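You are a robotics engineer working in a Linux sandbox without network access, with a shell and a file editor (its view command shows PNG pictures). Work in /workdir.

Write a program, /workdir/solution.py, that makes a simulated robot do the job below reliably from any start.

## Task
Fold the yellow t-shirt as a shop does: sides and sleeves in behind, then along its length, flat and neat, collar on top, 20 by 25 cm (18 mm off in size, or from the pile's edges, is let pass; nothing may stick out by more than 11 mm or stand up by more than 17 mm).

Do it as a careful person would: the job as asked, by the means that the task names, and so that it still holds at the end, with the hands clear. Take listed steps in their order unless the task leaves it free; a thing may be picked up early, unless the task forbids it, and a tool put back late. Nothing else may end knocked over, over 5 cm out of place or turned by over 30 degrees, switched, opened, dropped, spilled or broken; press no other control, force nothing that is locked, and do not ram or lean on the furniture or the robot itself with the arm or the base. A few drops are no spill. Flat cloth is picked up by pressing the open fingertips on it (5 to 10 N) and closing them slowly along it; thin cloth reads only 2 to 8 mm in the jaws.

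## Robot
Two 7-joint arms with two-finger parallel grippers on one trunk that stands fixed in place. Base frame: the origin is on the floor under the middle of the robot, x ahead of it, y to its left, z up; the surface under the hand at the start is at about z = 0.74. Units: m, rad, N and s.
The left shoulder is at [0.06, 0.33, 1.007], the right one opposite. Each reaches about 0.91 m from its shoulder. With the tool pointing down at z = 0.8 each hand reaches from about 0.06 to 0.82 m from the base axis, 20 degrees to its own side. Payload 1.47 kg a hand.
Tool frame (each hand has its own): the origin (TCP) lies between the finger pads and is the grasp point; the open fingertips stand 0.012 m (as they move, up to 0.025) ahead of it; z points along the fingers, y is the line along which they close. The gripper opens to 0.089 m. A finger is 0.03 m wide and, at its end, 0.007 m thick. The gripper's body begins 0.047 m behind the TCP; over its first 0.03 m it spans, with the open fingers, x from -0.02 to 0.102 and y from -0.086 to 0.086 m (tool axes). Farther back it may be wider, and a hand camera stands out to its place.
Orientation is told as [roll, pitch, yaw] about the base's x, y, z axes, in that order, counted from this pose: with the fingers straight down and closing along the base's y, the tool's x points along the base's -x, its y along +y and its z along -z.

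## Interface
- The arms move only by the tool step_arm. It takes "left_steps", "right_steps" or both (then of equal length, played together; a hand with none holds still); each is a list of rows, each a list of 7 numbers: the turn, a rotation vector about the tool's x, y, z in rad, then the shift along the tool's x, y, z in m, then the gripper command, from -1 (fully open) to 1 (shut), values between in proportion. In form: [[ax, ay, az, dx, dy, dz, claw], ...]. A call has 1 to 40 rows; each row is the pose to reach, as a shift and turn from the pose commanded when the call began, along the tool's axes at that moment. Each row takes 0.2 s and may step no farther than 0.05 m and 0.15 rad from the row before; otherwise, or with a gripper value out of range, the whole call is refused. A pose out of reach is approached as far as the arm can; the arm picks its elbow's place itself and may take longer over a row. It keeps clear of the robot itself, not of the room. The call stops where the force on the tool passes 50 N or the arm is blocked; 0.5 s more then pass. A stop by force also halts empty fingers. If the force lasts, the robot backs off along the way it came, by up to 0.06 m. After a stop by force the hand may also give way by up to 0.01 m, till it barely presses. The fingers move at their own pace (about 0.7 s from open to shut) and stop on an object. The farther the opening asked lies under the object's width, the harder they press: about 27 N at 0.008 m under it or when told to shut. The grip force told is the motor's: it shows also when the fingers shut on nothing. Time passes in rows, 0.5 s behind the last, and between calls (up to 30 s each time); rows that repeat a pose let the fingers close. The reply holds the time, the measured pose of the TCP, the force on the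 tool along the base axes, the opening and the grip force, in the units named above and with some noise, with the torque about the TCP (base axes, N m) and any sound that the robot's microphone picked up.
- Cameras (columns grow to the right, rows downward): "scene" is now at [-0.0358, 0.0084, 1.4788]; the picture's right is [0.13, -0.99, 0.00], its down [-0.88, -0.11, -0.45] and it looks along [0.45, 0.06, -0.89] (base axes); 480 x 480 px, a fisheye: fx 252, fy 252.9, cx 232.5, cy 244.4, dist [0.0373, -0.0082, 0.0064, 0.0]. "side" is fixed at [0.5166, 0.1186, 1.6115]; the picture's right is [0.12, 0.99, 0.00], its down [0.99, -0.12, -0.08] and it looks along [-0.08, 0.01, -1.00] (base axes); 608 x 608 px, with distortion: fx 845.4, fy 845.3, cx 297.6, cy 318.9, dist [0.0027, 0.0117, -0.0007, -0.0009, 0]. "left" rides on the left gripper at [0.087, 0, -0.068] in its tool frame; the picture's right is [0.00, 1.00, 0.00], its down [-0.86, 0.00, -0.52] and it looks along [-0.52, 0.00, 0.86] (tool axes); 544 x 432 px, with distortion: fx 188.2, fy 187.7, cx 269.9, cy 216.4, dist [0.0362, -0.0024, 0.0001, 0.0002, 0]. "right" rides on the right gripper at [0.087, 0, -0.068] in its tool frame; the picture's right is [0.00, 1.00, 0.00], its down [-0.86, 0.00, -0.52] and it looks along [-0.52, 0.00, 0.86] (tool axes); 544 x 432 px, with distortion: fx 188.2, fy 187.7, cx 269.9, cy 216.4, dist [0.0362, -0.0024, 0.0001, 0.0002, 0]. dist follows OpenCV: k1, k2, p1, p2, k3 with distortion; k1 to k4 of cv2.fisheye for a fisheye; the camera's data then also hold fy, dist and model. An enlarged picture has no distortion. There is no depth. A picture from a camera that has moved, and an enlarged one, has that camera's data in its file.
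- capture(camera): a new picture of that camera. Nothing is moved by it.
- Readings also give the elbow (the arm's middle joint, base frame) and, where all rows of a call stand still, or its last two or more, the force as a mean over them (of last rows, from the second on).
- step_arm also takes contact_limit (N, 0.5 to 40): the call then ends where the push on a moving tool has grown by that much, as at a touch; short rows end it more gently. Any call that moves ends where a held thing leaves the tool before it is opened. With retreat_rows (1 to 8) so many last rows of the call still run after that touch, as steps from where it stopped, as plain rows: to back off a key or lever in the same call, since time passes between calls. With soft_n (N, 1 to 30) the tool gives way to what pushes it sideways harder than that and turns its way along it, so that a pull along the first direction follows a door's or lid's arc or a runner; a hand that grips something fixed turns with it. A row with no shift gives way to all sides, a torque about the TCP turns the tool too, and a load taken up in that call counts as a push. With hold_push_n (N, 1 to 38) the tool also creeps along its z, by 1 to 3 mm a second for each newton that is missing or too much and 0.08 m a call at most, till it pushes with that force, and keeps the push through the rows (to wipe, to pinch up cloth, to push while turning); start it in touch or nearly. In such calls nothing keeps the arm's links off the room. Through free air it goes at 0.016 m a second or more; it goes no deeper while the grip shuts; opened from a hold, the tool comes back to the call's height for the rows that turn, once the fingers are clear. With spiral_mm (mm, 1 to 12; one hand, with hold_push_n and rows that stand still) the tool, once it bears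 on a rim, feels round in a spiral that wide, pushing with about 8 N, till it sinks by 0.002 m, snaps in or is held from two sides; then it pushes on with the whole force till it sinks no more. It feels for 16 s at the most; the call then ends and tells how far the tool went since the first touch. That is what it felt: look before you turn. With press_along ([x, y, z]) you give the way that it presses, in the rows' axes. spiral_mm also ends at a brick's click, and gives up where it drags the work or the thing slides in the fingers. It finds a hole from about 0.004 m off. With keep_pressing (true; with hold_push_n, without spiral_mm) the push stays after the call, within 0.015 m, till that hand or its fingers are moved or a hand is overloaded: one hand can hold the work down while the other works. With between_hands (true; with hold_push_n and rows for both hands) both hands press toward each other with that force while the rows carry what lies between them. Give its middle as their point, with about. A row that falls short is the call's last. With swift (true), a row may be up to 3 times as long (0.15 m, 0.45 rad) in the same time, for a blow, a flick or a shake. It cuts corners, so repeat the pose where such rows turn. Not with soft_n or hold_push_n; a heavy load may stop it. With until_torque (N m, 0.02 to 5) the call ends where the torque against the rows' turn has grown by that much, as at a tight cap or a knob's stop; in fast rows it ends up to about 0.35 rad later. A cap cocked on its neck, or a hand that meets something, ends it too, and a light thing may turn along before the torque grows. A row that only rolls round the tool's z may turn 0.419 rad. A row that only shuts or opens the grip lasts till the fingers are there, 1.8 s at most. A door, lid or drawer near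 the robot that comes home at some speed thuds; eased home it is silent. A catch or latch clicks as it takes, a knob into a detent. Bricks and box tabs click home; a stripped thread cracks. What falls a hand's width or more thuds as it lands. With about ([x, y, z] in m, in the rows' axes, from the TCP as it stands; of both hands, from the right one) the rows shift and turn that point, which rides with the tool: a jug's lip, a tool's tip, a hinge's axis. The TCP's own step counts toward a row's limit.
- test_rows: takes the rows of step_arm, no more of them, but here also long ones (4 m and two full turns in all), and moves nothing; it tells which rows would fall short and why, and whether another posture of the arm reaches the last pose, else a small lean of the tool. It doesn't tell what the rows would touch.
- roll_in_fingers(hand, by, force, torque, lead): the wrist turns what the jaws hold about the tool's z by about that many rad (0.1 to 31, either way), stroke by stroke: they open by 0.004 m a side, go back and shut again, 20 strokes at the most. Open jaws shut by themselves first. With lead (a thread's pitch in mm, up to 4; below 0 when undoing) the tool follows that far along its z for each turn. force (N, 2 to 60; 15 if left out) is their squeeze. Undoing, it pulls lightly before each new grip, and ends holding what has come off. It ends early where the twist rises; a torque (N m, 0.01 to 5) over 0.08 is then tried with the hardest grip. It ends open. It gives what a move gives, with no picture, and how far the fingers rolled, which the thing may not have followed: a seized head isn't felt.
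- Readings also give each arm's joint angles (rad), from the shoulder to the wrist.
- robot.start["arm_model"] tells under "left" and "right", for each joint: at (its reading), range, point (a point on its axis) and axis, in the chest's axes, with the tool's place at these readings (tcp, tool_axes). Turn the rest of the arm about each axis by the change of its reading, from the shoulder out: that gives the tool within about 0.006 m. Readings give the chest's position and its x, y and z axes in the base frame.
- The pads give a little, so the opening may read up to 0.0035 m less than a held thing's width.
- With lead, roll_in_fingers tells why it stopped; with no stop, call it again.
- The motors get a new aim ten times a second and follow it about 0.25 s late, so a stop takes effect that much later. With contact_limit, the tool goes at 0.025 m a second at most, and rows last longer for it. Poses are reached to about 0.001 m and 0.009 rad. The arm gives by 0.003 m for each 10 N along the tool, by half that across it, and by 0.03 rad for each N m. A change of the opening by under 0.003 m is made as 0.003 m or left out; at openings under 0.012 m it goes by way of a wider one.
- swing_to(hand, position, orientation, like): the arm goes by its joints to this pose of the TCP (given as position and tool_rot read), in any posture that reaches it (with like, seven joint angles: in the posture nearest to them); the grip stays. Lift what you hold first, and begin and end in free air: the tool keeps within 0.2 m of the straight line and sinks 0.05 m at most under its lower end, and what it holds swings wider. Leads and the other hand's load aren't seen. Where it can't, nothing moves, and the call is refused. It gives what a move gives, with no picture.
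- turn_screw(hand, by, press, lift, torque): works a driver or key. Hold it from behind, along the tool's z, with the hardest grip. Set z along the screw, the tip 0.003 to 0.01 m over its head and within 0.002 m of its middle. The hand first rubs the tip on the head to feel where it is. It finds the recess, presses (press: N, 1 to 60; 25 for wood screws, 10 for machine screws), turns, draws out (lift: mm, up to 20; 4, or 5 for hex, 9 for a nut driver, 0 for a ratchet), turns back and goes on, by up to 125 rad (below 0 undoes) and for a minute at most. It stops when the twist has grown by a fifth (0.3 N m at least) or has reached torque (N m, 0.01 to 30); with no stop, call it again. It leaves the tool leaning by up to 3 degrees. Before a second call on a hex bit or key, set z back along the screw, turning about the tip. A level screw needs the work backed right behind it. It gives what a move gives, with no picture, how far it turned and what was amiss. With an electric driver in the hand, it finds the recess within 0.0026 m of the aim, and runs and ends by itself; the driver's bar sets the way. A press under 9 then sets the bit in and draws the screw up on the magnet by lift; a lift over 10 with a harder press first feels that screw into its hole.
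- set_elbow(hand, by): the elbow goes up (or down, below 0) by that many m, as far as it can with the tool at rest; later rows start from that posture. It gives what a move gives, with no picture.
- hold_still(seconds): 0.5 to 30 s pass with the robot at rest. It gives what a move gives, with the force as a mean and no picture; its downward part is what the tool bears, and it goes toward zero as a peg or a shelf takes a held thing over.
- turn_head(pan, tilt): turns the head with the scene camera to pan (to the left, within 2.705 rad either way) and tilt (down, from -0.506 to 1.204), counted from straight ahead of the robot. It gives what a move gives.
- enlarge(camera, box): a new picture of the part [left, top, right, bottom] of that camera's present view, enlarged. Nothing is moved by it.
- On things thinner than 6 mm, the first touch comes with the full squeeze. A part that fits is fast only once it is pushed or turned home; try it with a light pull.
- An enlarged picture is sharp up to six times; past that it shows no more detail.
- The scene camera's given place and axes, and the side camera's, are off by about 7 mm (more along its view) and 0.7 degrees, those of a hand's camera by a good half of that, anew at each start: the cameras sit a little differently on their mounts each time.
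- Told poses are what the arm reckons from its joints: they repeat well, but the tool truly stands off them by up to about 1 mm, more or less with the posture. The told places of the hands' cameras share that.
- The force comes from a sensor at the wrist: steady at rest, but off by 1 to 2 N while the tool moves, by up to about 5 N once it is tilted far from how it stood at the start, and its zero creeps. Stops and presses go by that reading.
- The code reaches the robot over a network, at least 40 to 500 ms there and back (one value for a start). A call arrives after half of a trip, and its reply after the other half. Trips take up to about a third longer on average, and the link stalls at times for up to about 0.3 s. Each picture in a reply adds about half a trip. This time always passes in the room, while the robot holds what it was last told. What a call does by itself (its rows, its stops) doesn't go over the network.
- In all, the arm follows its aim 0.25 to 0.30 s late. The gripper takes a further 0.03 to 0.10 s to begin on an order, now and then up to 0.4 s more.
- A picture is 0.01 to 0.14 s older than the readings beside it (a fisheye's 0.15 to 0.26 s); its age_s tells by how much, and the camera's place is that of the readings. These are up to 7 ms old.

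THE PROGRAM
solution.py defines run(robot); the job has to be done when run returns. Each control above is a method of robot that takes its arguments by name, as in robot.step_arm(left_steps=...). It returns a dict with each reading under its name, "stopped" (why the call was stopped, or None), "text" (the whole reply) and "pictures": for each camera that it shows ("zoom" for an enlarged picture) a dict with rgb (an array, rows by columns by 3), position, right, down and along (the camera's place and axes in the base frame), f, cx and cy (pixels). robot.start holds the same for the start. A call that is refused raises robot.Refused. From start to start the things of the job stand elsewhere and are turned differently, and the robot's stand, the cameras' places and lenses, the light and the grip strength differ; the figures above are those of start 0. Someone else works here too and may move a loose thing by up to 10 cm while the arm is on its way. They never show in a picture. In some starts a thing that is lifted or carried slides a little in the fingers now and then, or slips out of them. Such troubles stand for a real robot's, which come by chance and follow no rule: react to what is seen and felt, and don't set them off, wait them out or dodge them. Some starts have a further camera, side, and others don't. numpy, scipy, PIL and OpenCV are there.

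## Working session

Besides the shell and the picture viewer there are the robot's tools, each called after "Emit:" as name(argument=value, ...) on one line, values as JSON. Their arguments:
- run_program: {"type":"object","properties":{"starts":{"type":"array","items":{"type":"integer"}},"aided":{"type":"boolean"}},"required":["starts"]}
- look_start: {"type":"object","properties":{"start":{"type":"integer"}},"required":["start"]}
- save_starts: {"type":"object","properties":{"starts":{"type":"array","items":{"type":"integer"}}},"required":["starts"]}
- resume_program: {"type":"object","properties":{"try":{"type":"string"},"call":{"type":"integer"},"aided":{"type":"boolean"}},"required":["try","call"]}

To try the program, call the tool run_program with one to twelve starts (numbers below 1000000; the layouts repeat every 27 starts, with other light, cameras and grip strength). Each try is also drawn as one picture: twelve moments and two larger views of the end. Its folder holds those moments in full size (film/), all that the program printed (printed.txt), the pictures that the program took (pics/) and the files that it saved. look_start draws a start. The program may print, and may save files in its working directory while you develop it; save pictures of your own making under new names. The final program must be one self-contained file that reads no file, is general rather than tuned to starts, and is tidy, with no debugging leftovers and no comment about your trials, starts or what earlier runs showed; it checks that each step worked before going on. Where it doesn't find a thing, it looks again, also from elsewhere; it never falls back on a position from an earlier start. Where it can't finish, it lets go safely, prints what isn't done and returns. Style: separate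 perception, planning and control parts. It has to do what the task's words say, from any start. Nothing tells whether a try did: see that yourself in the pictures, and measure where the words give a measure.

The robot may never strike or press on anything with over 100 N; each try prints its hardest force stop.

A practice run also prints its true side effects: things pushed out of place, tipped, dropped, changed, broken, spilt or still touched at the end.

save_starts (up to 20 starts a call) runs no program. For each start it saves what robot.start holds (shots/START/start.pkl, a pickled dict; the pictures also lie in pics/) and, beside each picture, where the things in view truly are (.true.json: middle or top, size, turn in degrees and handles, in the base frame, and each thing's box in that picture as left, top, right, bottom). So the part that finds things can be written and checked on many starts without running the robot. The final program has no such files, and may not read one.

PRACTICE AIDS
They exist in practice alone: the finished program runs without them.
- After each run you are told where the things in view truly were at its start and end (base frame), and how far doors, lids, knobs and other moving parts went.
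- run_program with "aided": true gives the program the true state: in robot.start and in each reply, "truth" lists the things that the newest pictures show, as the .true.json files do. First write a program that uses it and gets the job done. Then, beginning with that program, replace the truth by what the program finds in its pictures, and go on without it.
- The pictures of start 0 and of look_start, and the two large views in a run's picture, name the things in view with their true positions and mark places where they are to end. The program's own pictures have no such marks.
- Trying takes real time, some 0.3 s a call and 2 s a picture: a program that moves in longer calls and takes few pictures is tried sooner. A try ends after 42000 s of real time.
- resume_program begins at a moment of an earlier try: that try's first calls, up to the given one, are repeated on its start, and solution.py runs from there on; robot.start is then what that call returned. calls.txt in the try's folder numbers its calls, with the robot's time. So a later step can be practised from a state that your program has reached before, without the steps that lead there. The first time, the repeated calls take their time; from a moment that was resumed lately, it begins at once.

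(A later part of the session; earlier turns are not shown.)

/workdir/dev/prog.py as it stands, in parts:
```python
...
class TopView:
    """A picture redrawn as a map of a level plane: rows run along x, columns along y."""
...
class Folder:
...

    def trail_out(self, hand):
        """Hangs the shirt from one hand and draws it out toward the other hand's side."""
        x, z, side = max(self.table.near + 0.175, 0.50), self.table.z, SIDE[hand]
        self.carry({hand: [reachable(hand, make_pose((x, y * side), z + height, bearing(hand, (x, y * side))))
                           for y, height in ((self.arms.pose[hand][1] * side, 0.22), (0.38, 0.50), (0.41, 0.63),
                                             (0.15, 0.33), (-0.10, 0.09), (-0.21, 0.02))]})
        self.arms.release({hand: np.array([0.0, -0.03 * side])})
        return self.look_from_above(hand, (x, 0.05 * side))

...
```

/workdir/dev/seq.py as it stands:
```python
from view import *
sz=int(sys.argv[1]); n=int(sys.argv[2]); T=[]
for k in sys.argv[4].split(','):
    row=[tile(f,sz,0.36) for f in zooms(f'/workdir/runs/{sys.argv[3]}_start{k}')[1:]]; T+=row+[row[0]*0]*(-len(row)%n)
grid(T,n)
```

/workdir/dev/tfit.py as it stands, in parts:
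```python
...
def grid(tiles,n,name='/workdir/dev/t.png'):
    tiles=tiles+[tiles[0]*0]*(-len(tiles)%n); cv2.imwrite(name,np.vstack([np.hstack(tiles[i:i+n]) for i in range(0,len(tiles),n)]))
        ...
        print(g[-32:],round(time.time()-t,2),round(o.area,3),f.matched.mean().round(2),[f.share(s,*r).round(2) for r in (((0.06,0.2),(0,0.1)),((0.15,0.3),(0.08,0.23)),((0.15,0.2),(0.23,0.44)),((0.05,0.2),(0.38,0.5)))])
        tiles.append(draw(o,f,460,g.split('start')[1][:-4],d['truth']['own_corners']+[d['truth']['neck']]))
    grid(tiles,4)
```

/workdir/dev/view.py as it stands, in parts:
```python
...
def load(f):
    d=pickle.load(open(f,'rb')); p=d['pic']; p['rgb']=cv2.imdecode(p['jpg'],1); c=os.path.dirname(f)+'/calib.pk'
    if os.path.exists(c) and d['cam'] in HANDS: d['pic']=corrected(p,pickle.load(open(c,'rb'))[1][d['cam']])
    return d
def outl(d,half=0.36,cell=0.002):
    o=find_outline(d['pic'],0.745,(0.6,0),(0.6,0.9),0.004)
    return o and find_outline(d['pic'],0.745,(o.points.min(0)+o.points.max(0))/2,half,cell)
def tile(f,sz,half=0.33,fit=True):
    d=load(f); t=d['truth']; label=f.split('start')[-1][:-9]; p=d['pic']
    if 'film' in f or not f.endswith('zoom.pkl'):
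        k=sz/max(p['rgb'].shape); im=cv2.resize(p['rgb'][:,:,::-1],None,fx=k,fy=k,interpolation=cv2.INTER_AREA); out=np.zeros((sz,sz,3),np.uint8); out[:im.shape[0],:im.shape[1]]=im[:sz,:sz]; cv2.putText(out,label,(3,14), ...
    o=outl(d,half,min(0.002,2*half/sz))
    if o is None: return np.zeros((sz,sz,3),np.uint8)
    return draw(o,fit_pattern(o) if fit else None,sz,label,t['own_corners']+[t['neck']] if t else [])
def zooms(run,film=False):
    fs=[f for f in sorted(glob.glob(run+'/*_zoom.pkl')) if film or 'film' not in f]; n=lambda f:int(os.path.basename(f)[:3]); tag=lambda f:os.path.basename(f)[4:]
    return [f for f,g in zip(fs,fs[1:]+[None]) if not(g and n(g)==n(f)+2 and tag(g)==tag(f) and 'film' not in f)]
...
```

View /workdir/dev/t1.png

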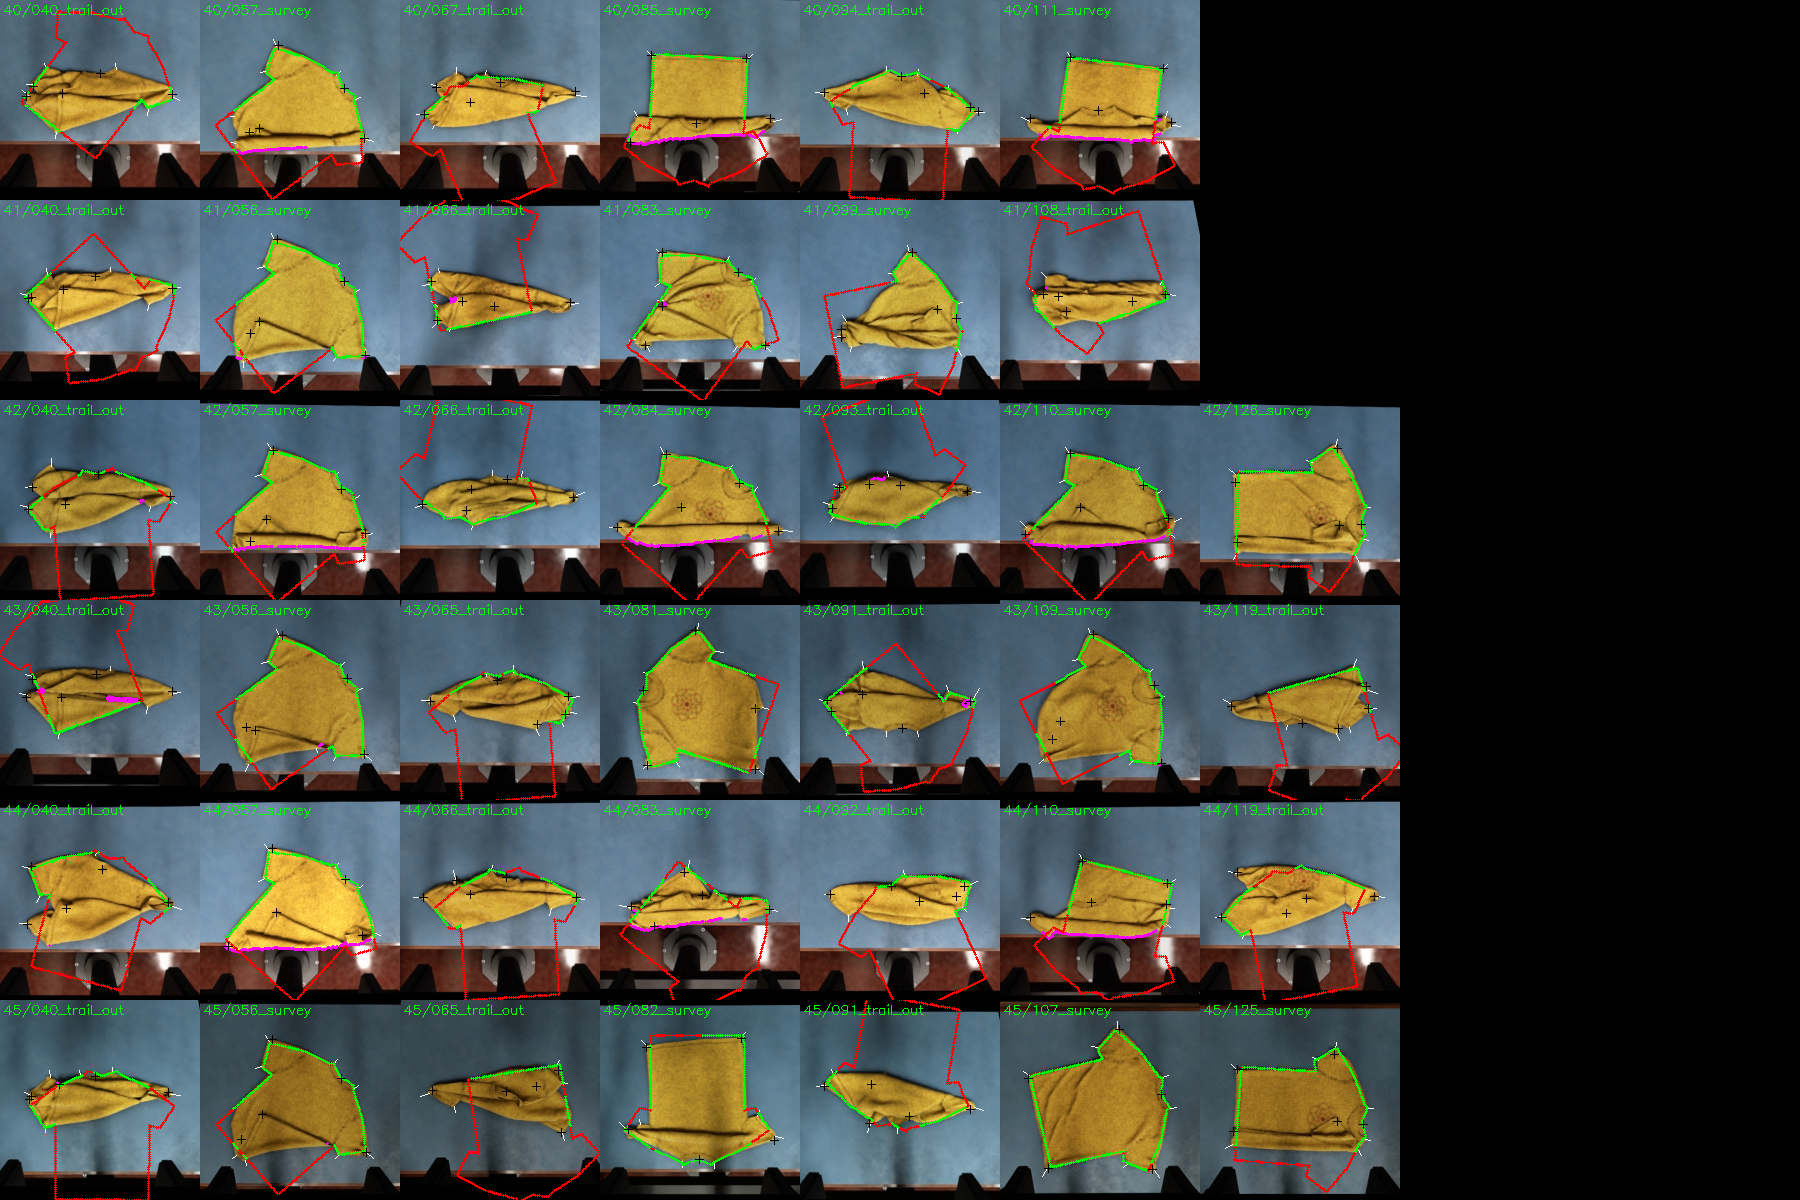

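View /workdir/dev/t2.png

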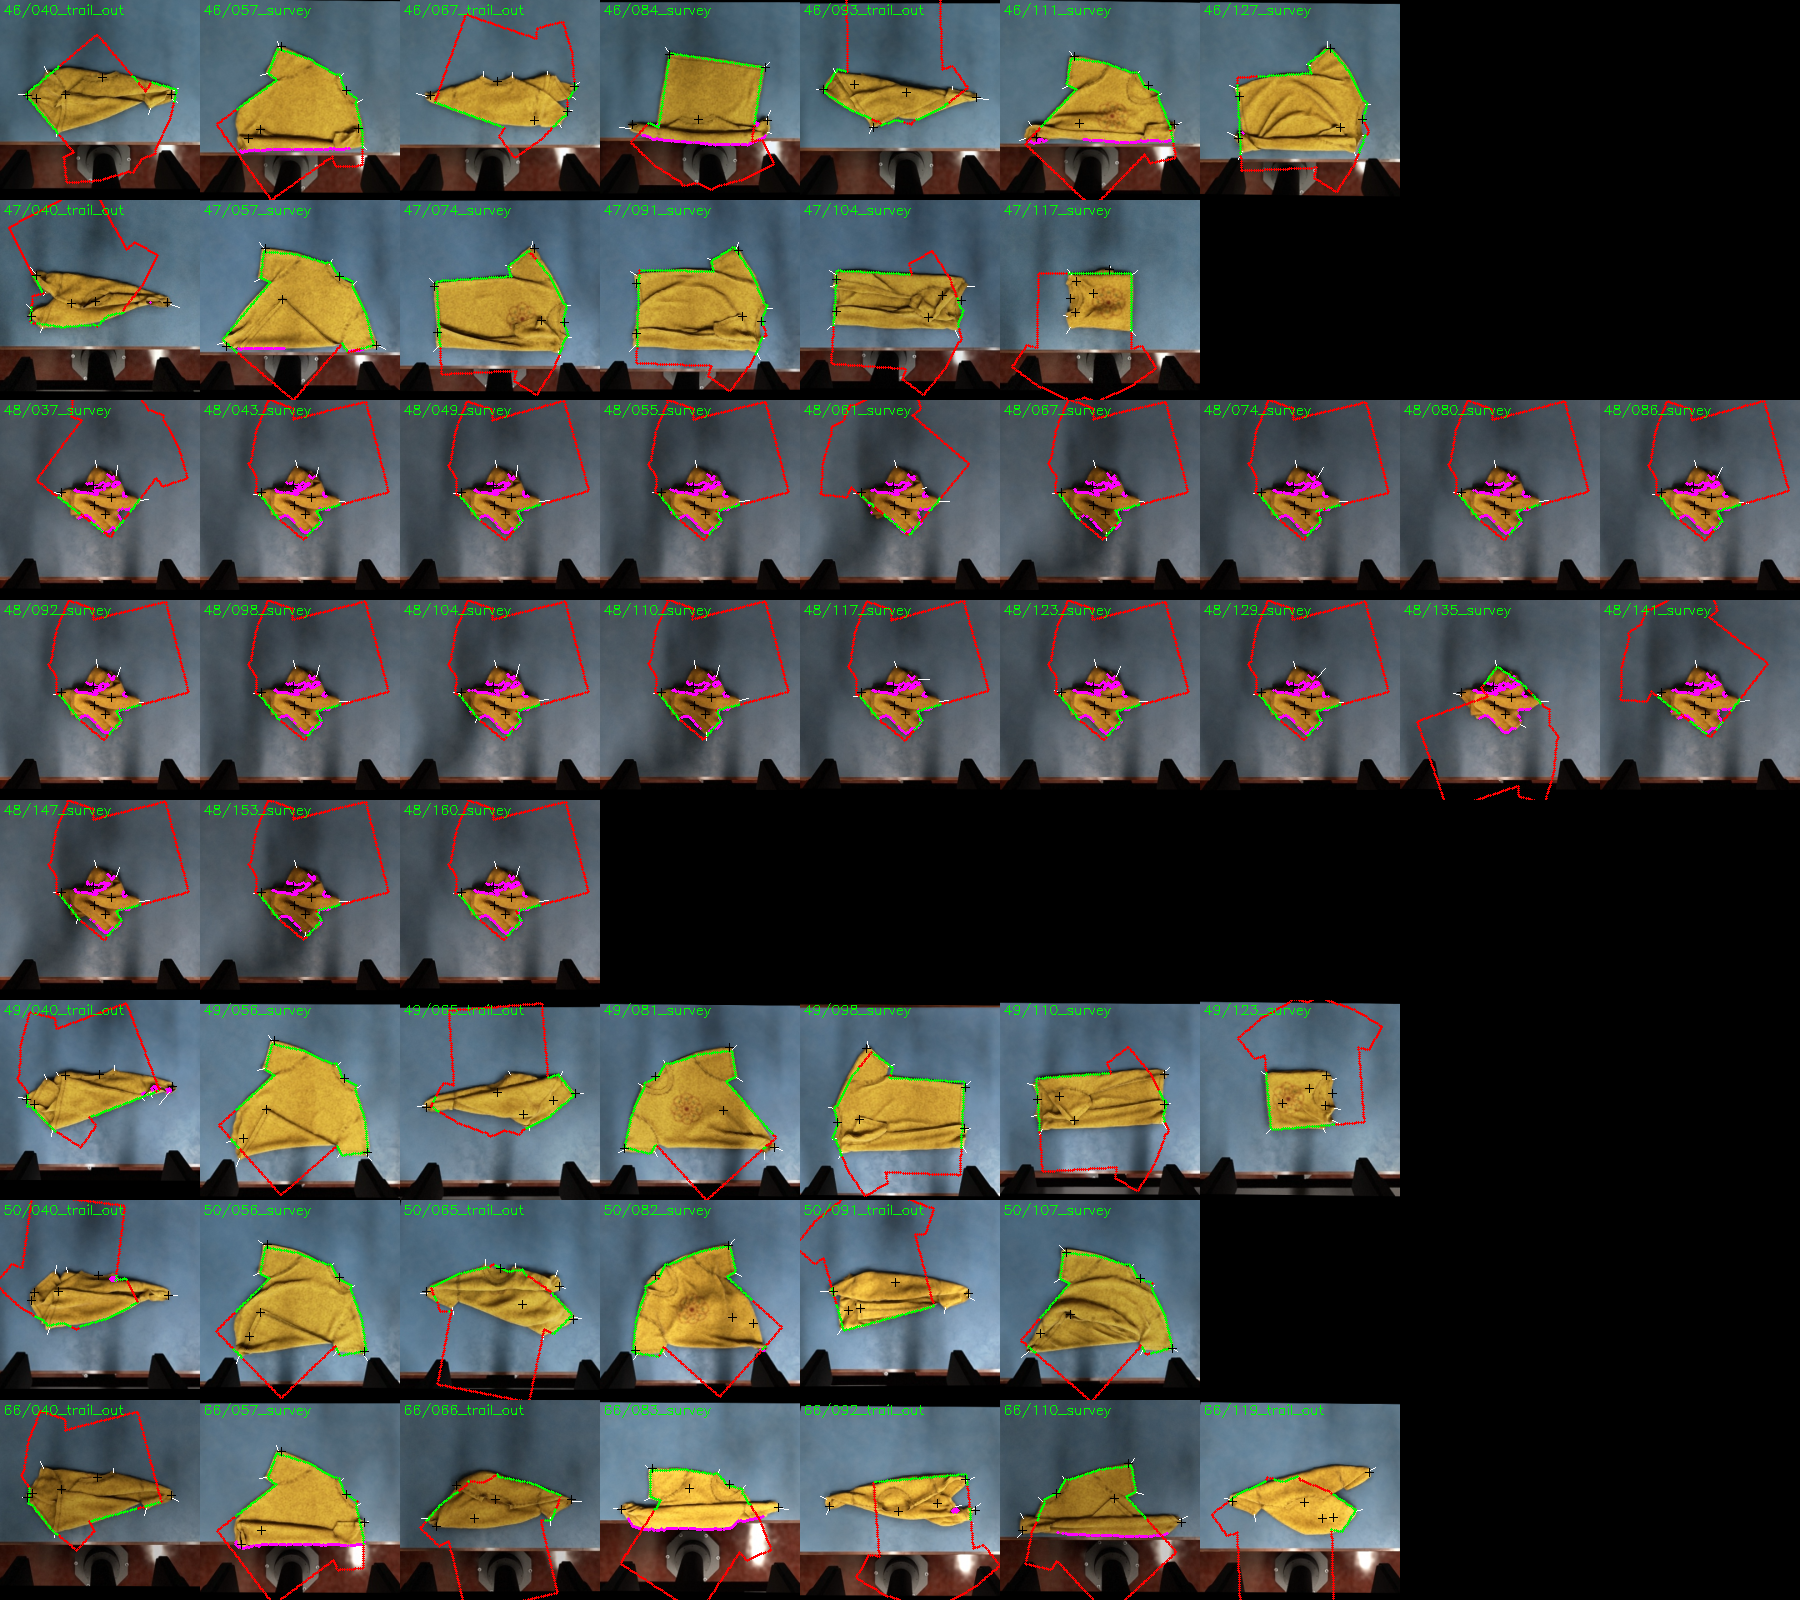

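```bash
cd /workdir/dev; cat > t5.py <<'E'
from view import *
T=[]
for run in sys.argv[3:]:
  for r in sorted(glob.glob(f'/workdir/runs/{run}_start*')):
    fs=[f for f in zooms(r) if 'trail_out' in f]
    if not fs: continue
    d=load(fs[0]); t=d['truth']; c=np.array(t['own_corners']); sz=int(sys.argv[1])
    o=outl(d); lead=c[3,:2]; cen=np.array([o.centre[0],o.points[:,1].min()+0.11 if lead[1]>o.centre[1] else o.points[:,1].max()-0.11])
    v=TopView(d['pic'],0.745,cen,0.15,0.3/sz); im=np.ascontiguousarray(v.rgb[::-1,::-1,::-1])
    for n,p in zip(['H0','H1','S2','S3'],c):
        q=(p[:2]-v.origin)/v.cell; x,y=int(sz-q[1]),int(sz-q[0]); cv2.drawMarker(im,(x,y),(0,0,255),0,8); cv2.putText(im,f'{n}:{(p[2]-0.74)*1000:.0f}',(x+3,y-3),0,0.4,(255,255,255),1)
    cv2.putText(im,r.split('/')[-1],(3,14),0,0.45,(0,255,0),1); T.append(im)
grid(T,int(sys.argv[2]))
E
python t5.py 300 6 009 010; cp t.png t1.png; python seq.py 180 10 009 24,25,26,27,28,29,30,31,32,33,34,39; cp t.png t2.png; sed -n 1,40p tfit.py
```

```text
import sys,glob,pickle,time; sys.path.insert(0,'/workdir/dev')
from prog import *
def draw(o,f=None,sz=400,label='',marks=()):
    v=o.view; im=v.rgb[::-1,::-1,::-1].copy(); k=sz/max(im.shape[:2]); im=cv2.resize(im,None,fx=k,fy=k,interpolation=cv2.INTER_AREA if k<1 else cv2.INTER_CUBIC)
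    def px(p):
        c=(np.asarray(p)[:2]-v.origin)/v.cell; return (int(round((v.rgb.shape[1]-0.5-c[1])*k)),int(round((v.rgb.shape[0]-0.5-c[0])*k)))
    for p,s in zip(o.points,o.sure):
        if not s: cv2.circle(im,px(p),1,(255,0,255),-1)
    for c in o.corners(): cv2.line(im,px(c.point),px(c.point+0.02*c.bend*c.outward),(255,255,255),1)
    if f:
        for p,m in zip(f.place(PATTERN),f.matched): cv2.circle(im,px(p),1,(0,255,0) if m else (0,0,255),-1)
    for m in marks: cv2.drawMarker(im,px(m),(0,0,0),cv2.MARKER_CROSS,9)
    cv2.putText(im,label,(3,14),0,0.45,(0,255,0),1); out=np.zeros((sz,sz,3),np.uint8); out[:im.shape[0],:im.shape[1]]=im[:sz,:sz]; return out
def grid(tiles,n,name='/workdir/dev/t.png'):
    tiles=tiles+[tiles[0]*0]*(-len(tiles)%n); cv2.imwrite(name,np.vstack([np.hstack(tiles[i:i+n]) for i in range(0,len(tiles),n)]))
if __name__=='__main__':
    tiles=[]
    for g in sorted(glob.glob('/workdir/runs/004*/*flatzleft.pkl')+glob.glob('/workdir/runs/004*/*flatzright.pkl')):
        d=pickle.load(open(g,'rb')); t=time.time(); o=find_outline(d['pic'],0.745,d['truth']['centre'],0.36); f=fit_pattern(o); s=-f.far_side
        print(g[-32:],round(time.time()-t,2),round(o.area,3),f.matched.mean().round(2),[f.share(s,*r).round(2) for r in (((0.06,0.2),(0,0.1)),((0.15,0.3),(0.08,0.23)),((0.15,0.2),(0.23,0.44)),((0.05,0.2),(0.38,0.5)))])
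        tiles.append(draw(o,f,460,g.split('start')[1][:-4],d['truth']['own_corners']+[d['truth']['neck']]))
    grid(tiles,4)
```

View /workdir/dev/t1.png

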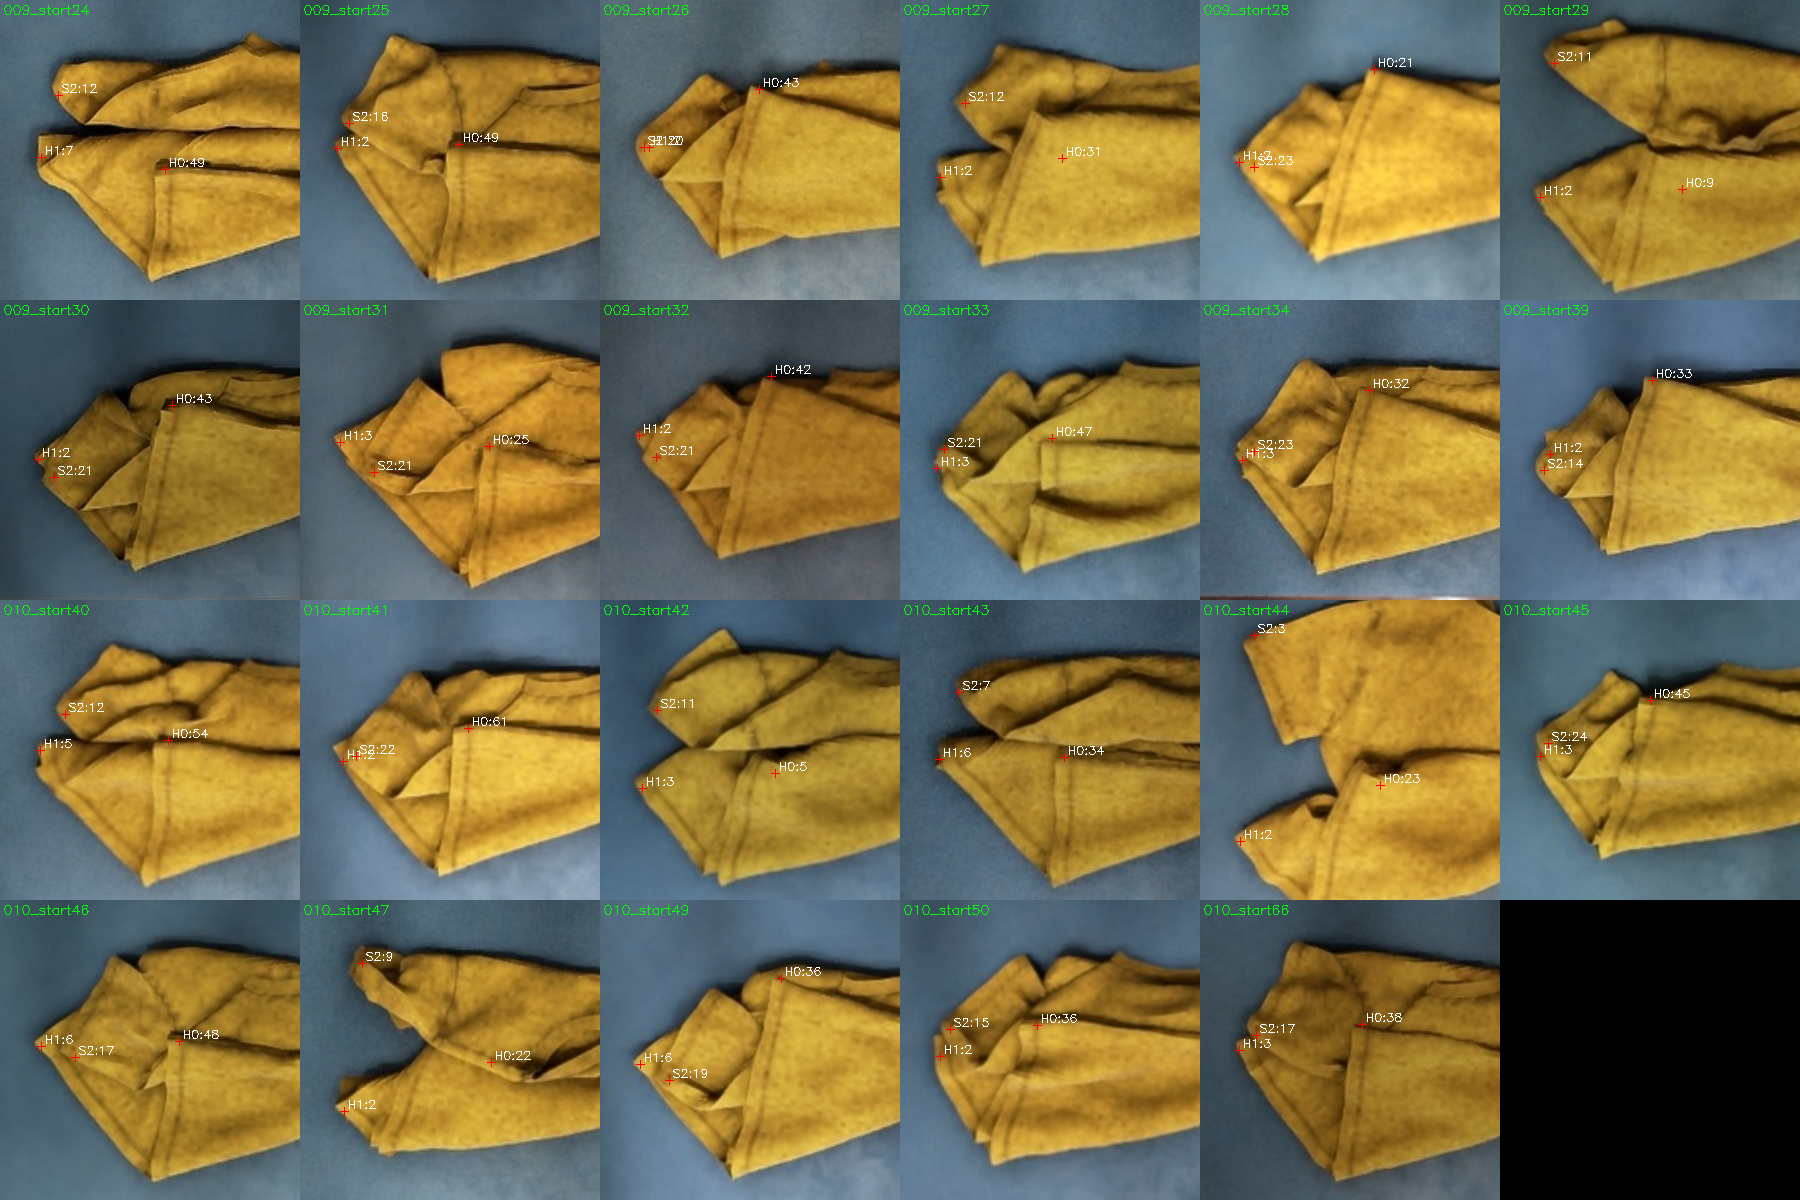

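View /workdir/dev/t2.png

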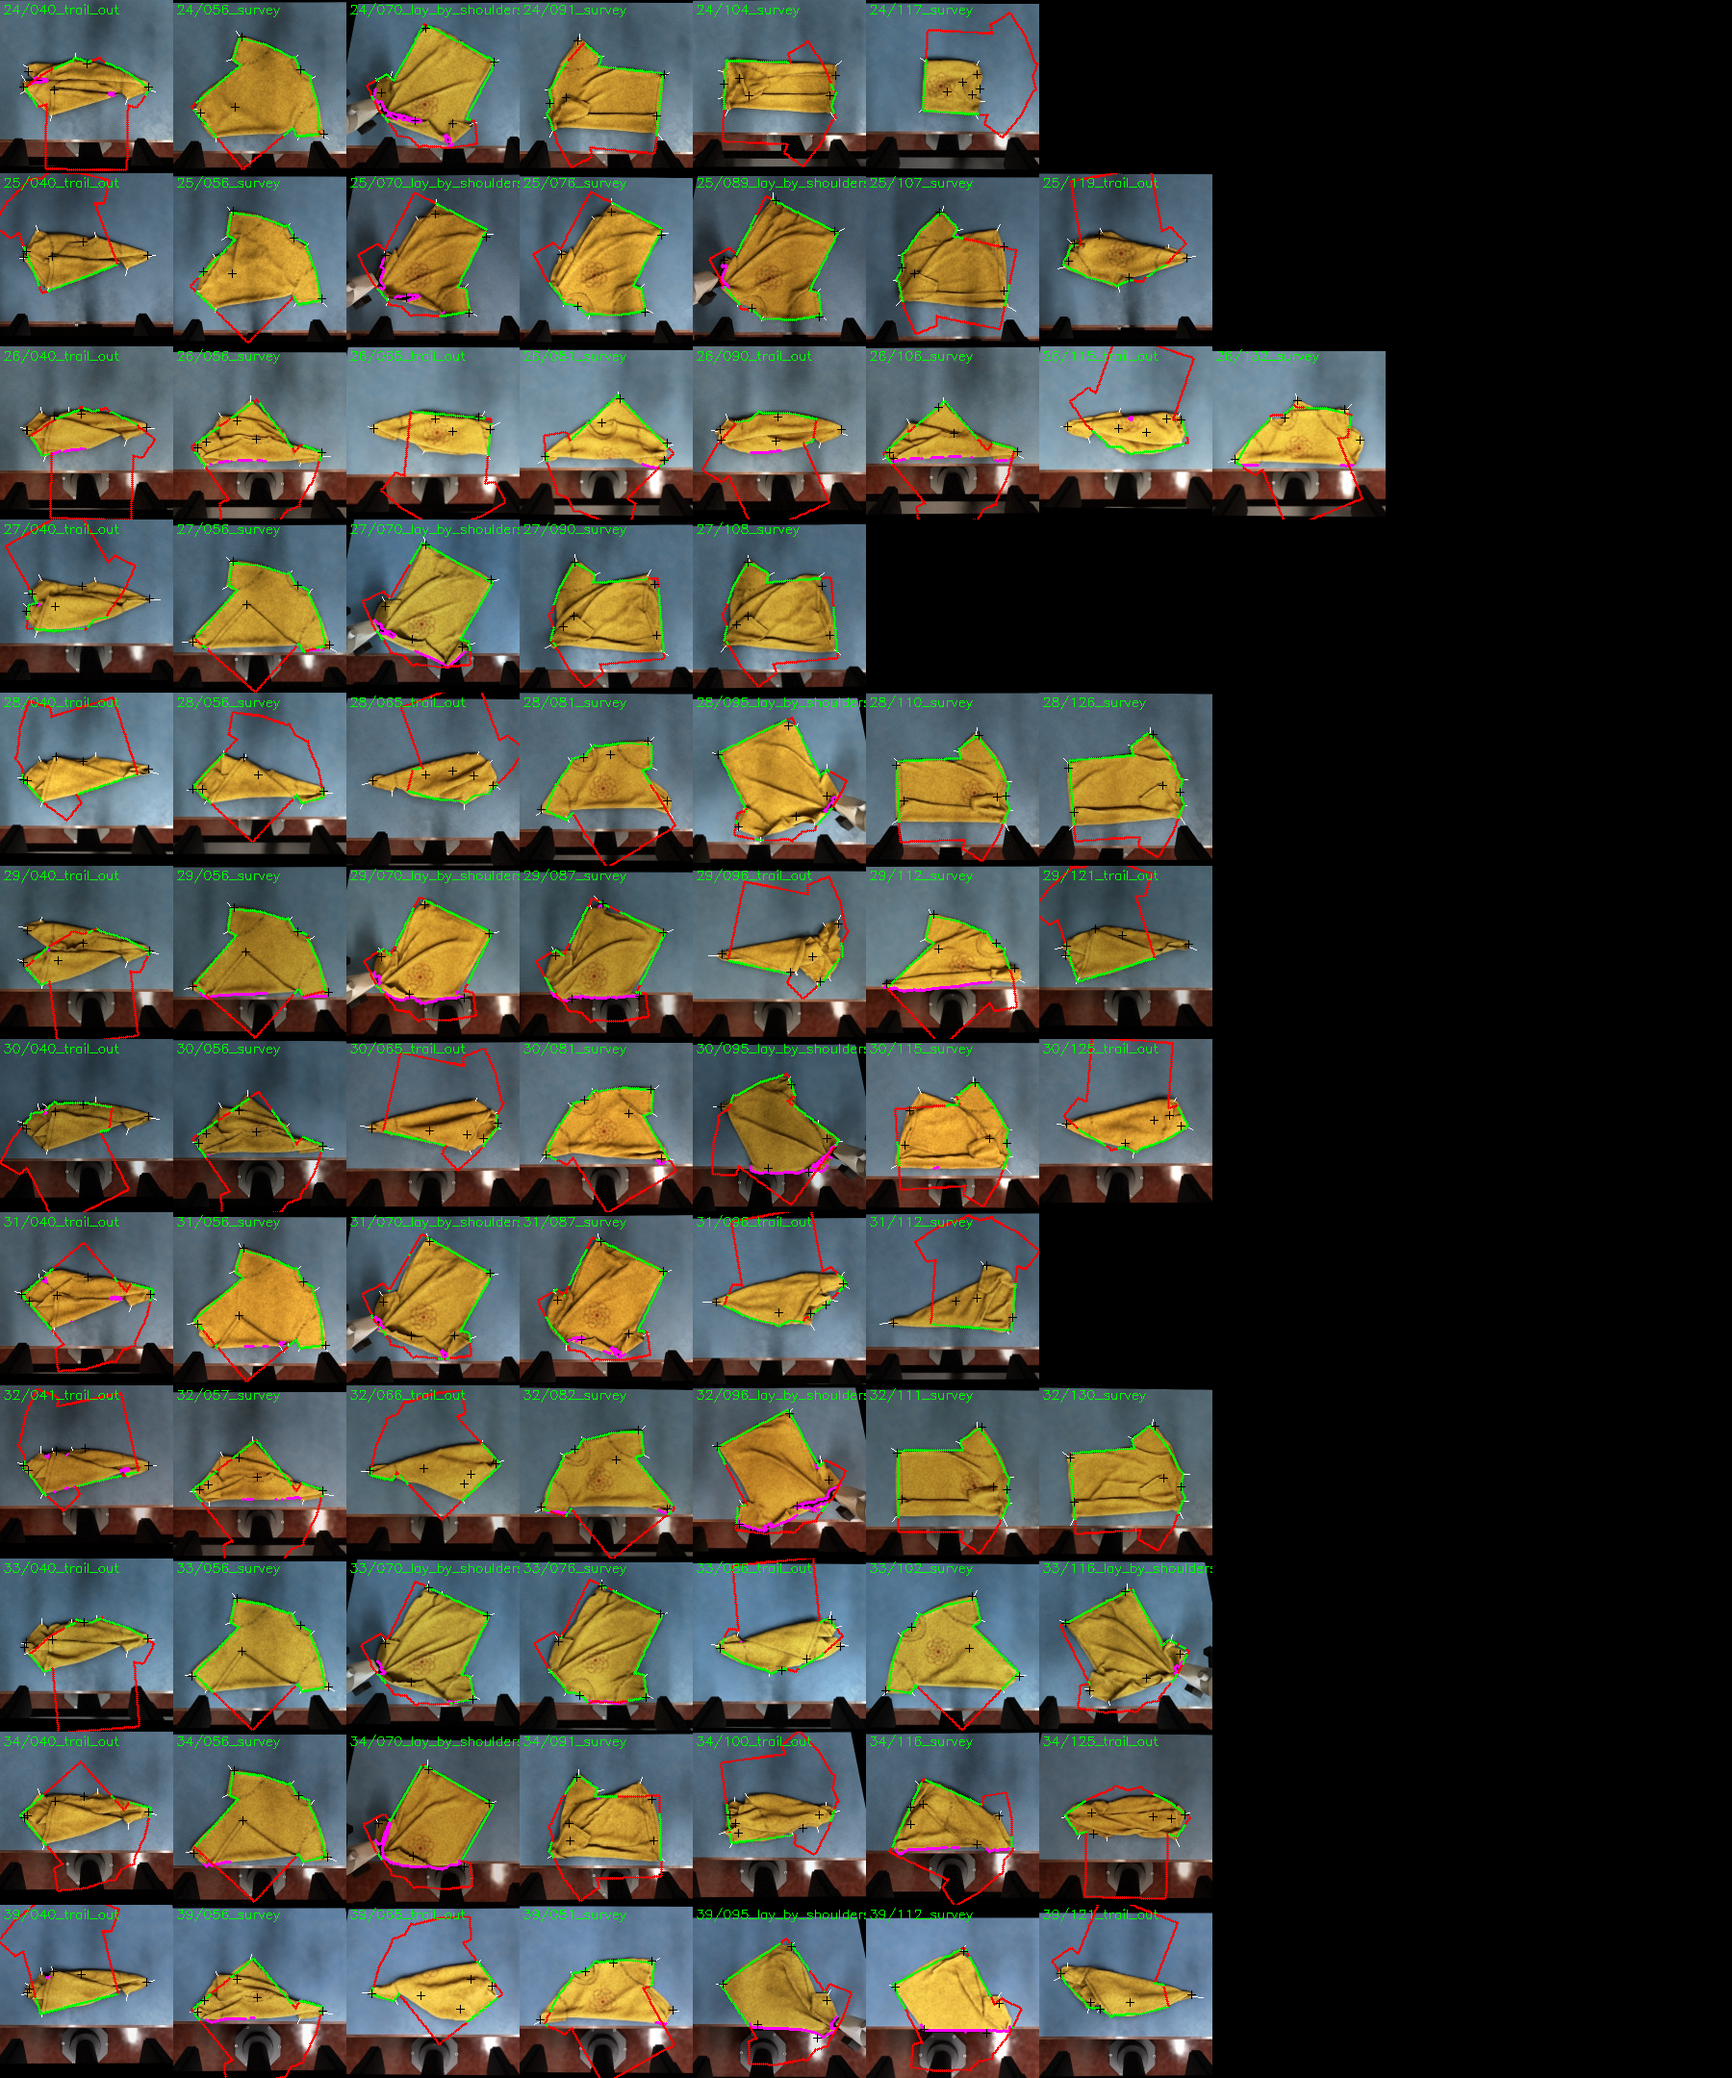

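```bash
cd /workdir/dev; cat > t6.py <<'E'
from view import *
# t6.py SIZE COLS HALF run:picnumbers ...
sz=int(sys.argv[1]); T=[]
for a in sys.argv[4:]:
    r,ns=a.split(':'); r='/workdir/runs/'+r.replace('_','_start')
    for n in ns.split(','):
        f=glob.glob(f'{r}/{int(n):03d}_*.pkl')[0]; T.append(tile(f,sz,float(sys.argv[3]),False))
grid(T,int(sys.argv[2]))
E
ls ../runs/010_start47/*film* ../runs/010_start49/*film* | xargs -n1 basename | tr '\n' ' '; python t6.py 600 3 0.28 010_47:91,104,117 010_49:98,110,123 010_46:127 010_45:125 010_42:126
```

```text
037_trail_out_film_zoom.pkl 047_hang_and_lay_film_zoom.pkl 051_hang_and_lay_film_zoom.pkl 064_hang_and_lay_film_zoom.pkl 068_hang_and_lay_film_zoom.pkl 081_hang_and_lay_film_zoom.pkl 085_hang_and_lay_film_zoom.pkl 098_fold_second_side_film_zoom.pkl 111_fold_length_film_zoom.pkl 119_end_film_scene.pkl 120_end_film_zoom.pkl 122_stereo_film_zoom.pkl 124_stereo_film_zoom.pkl 126_low_film_zoom.pkl film.png 037_trail_out_film_zoom.pkl 047_hang_and_lay_film_zoom.pkl 051_hang_and_lay_film_zoom.pkl 062_trail_out_film_zoom.pkl 072_hang_and_lay_film_zoom.pkl 076_hang_and_lay_film_zoom.pkl 088_hang_and_lay_film_zoom.pkl 092_hang_and_lay_film_zoom.pkl 105_fold_second_side_film_zoom.pkl 117_fold_length_film_zoom.pkl 125_end_film_scene.pkl 126_end_film_zoom.pkl 128_stereo_film_zoom.pkl 130_stereo_film_zoom.pkl 132_low_film_zoom.pkl film.png film: 00_0s.png 01_10s.png 02_27s.png 03_45s.png 04_69s.png 05_92s.png 06_109s.png 07_125s.png 08_150s.png 09_186s.png 10_206s.png 11_232s.png film: 00_0s.png 01_10s.png 02_28s.png 03_52s.png 04_71s.png 05_84s.png 06_111s.png 07_134s.png 08_153s.png 09_187s.png 10_214s.png 11_232s.png 
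```

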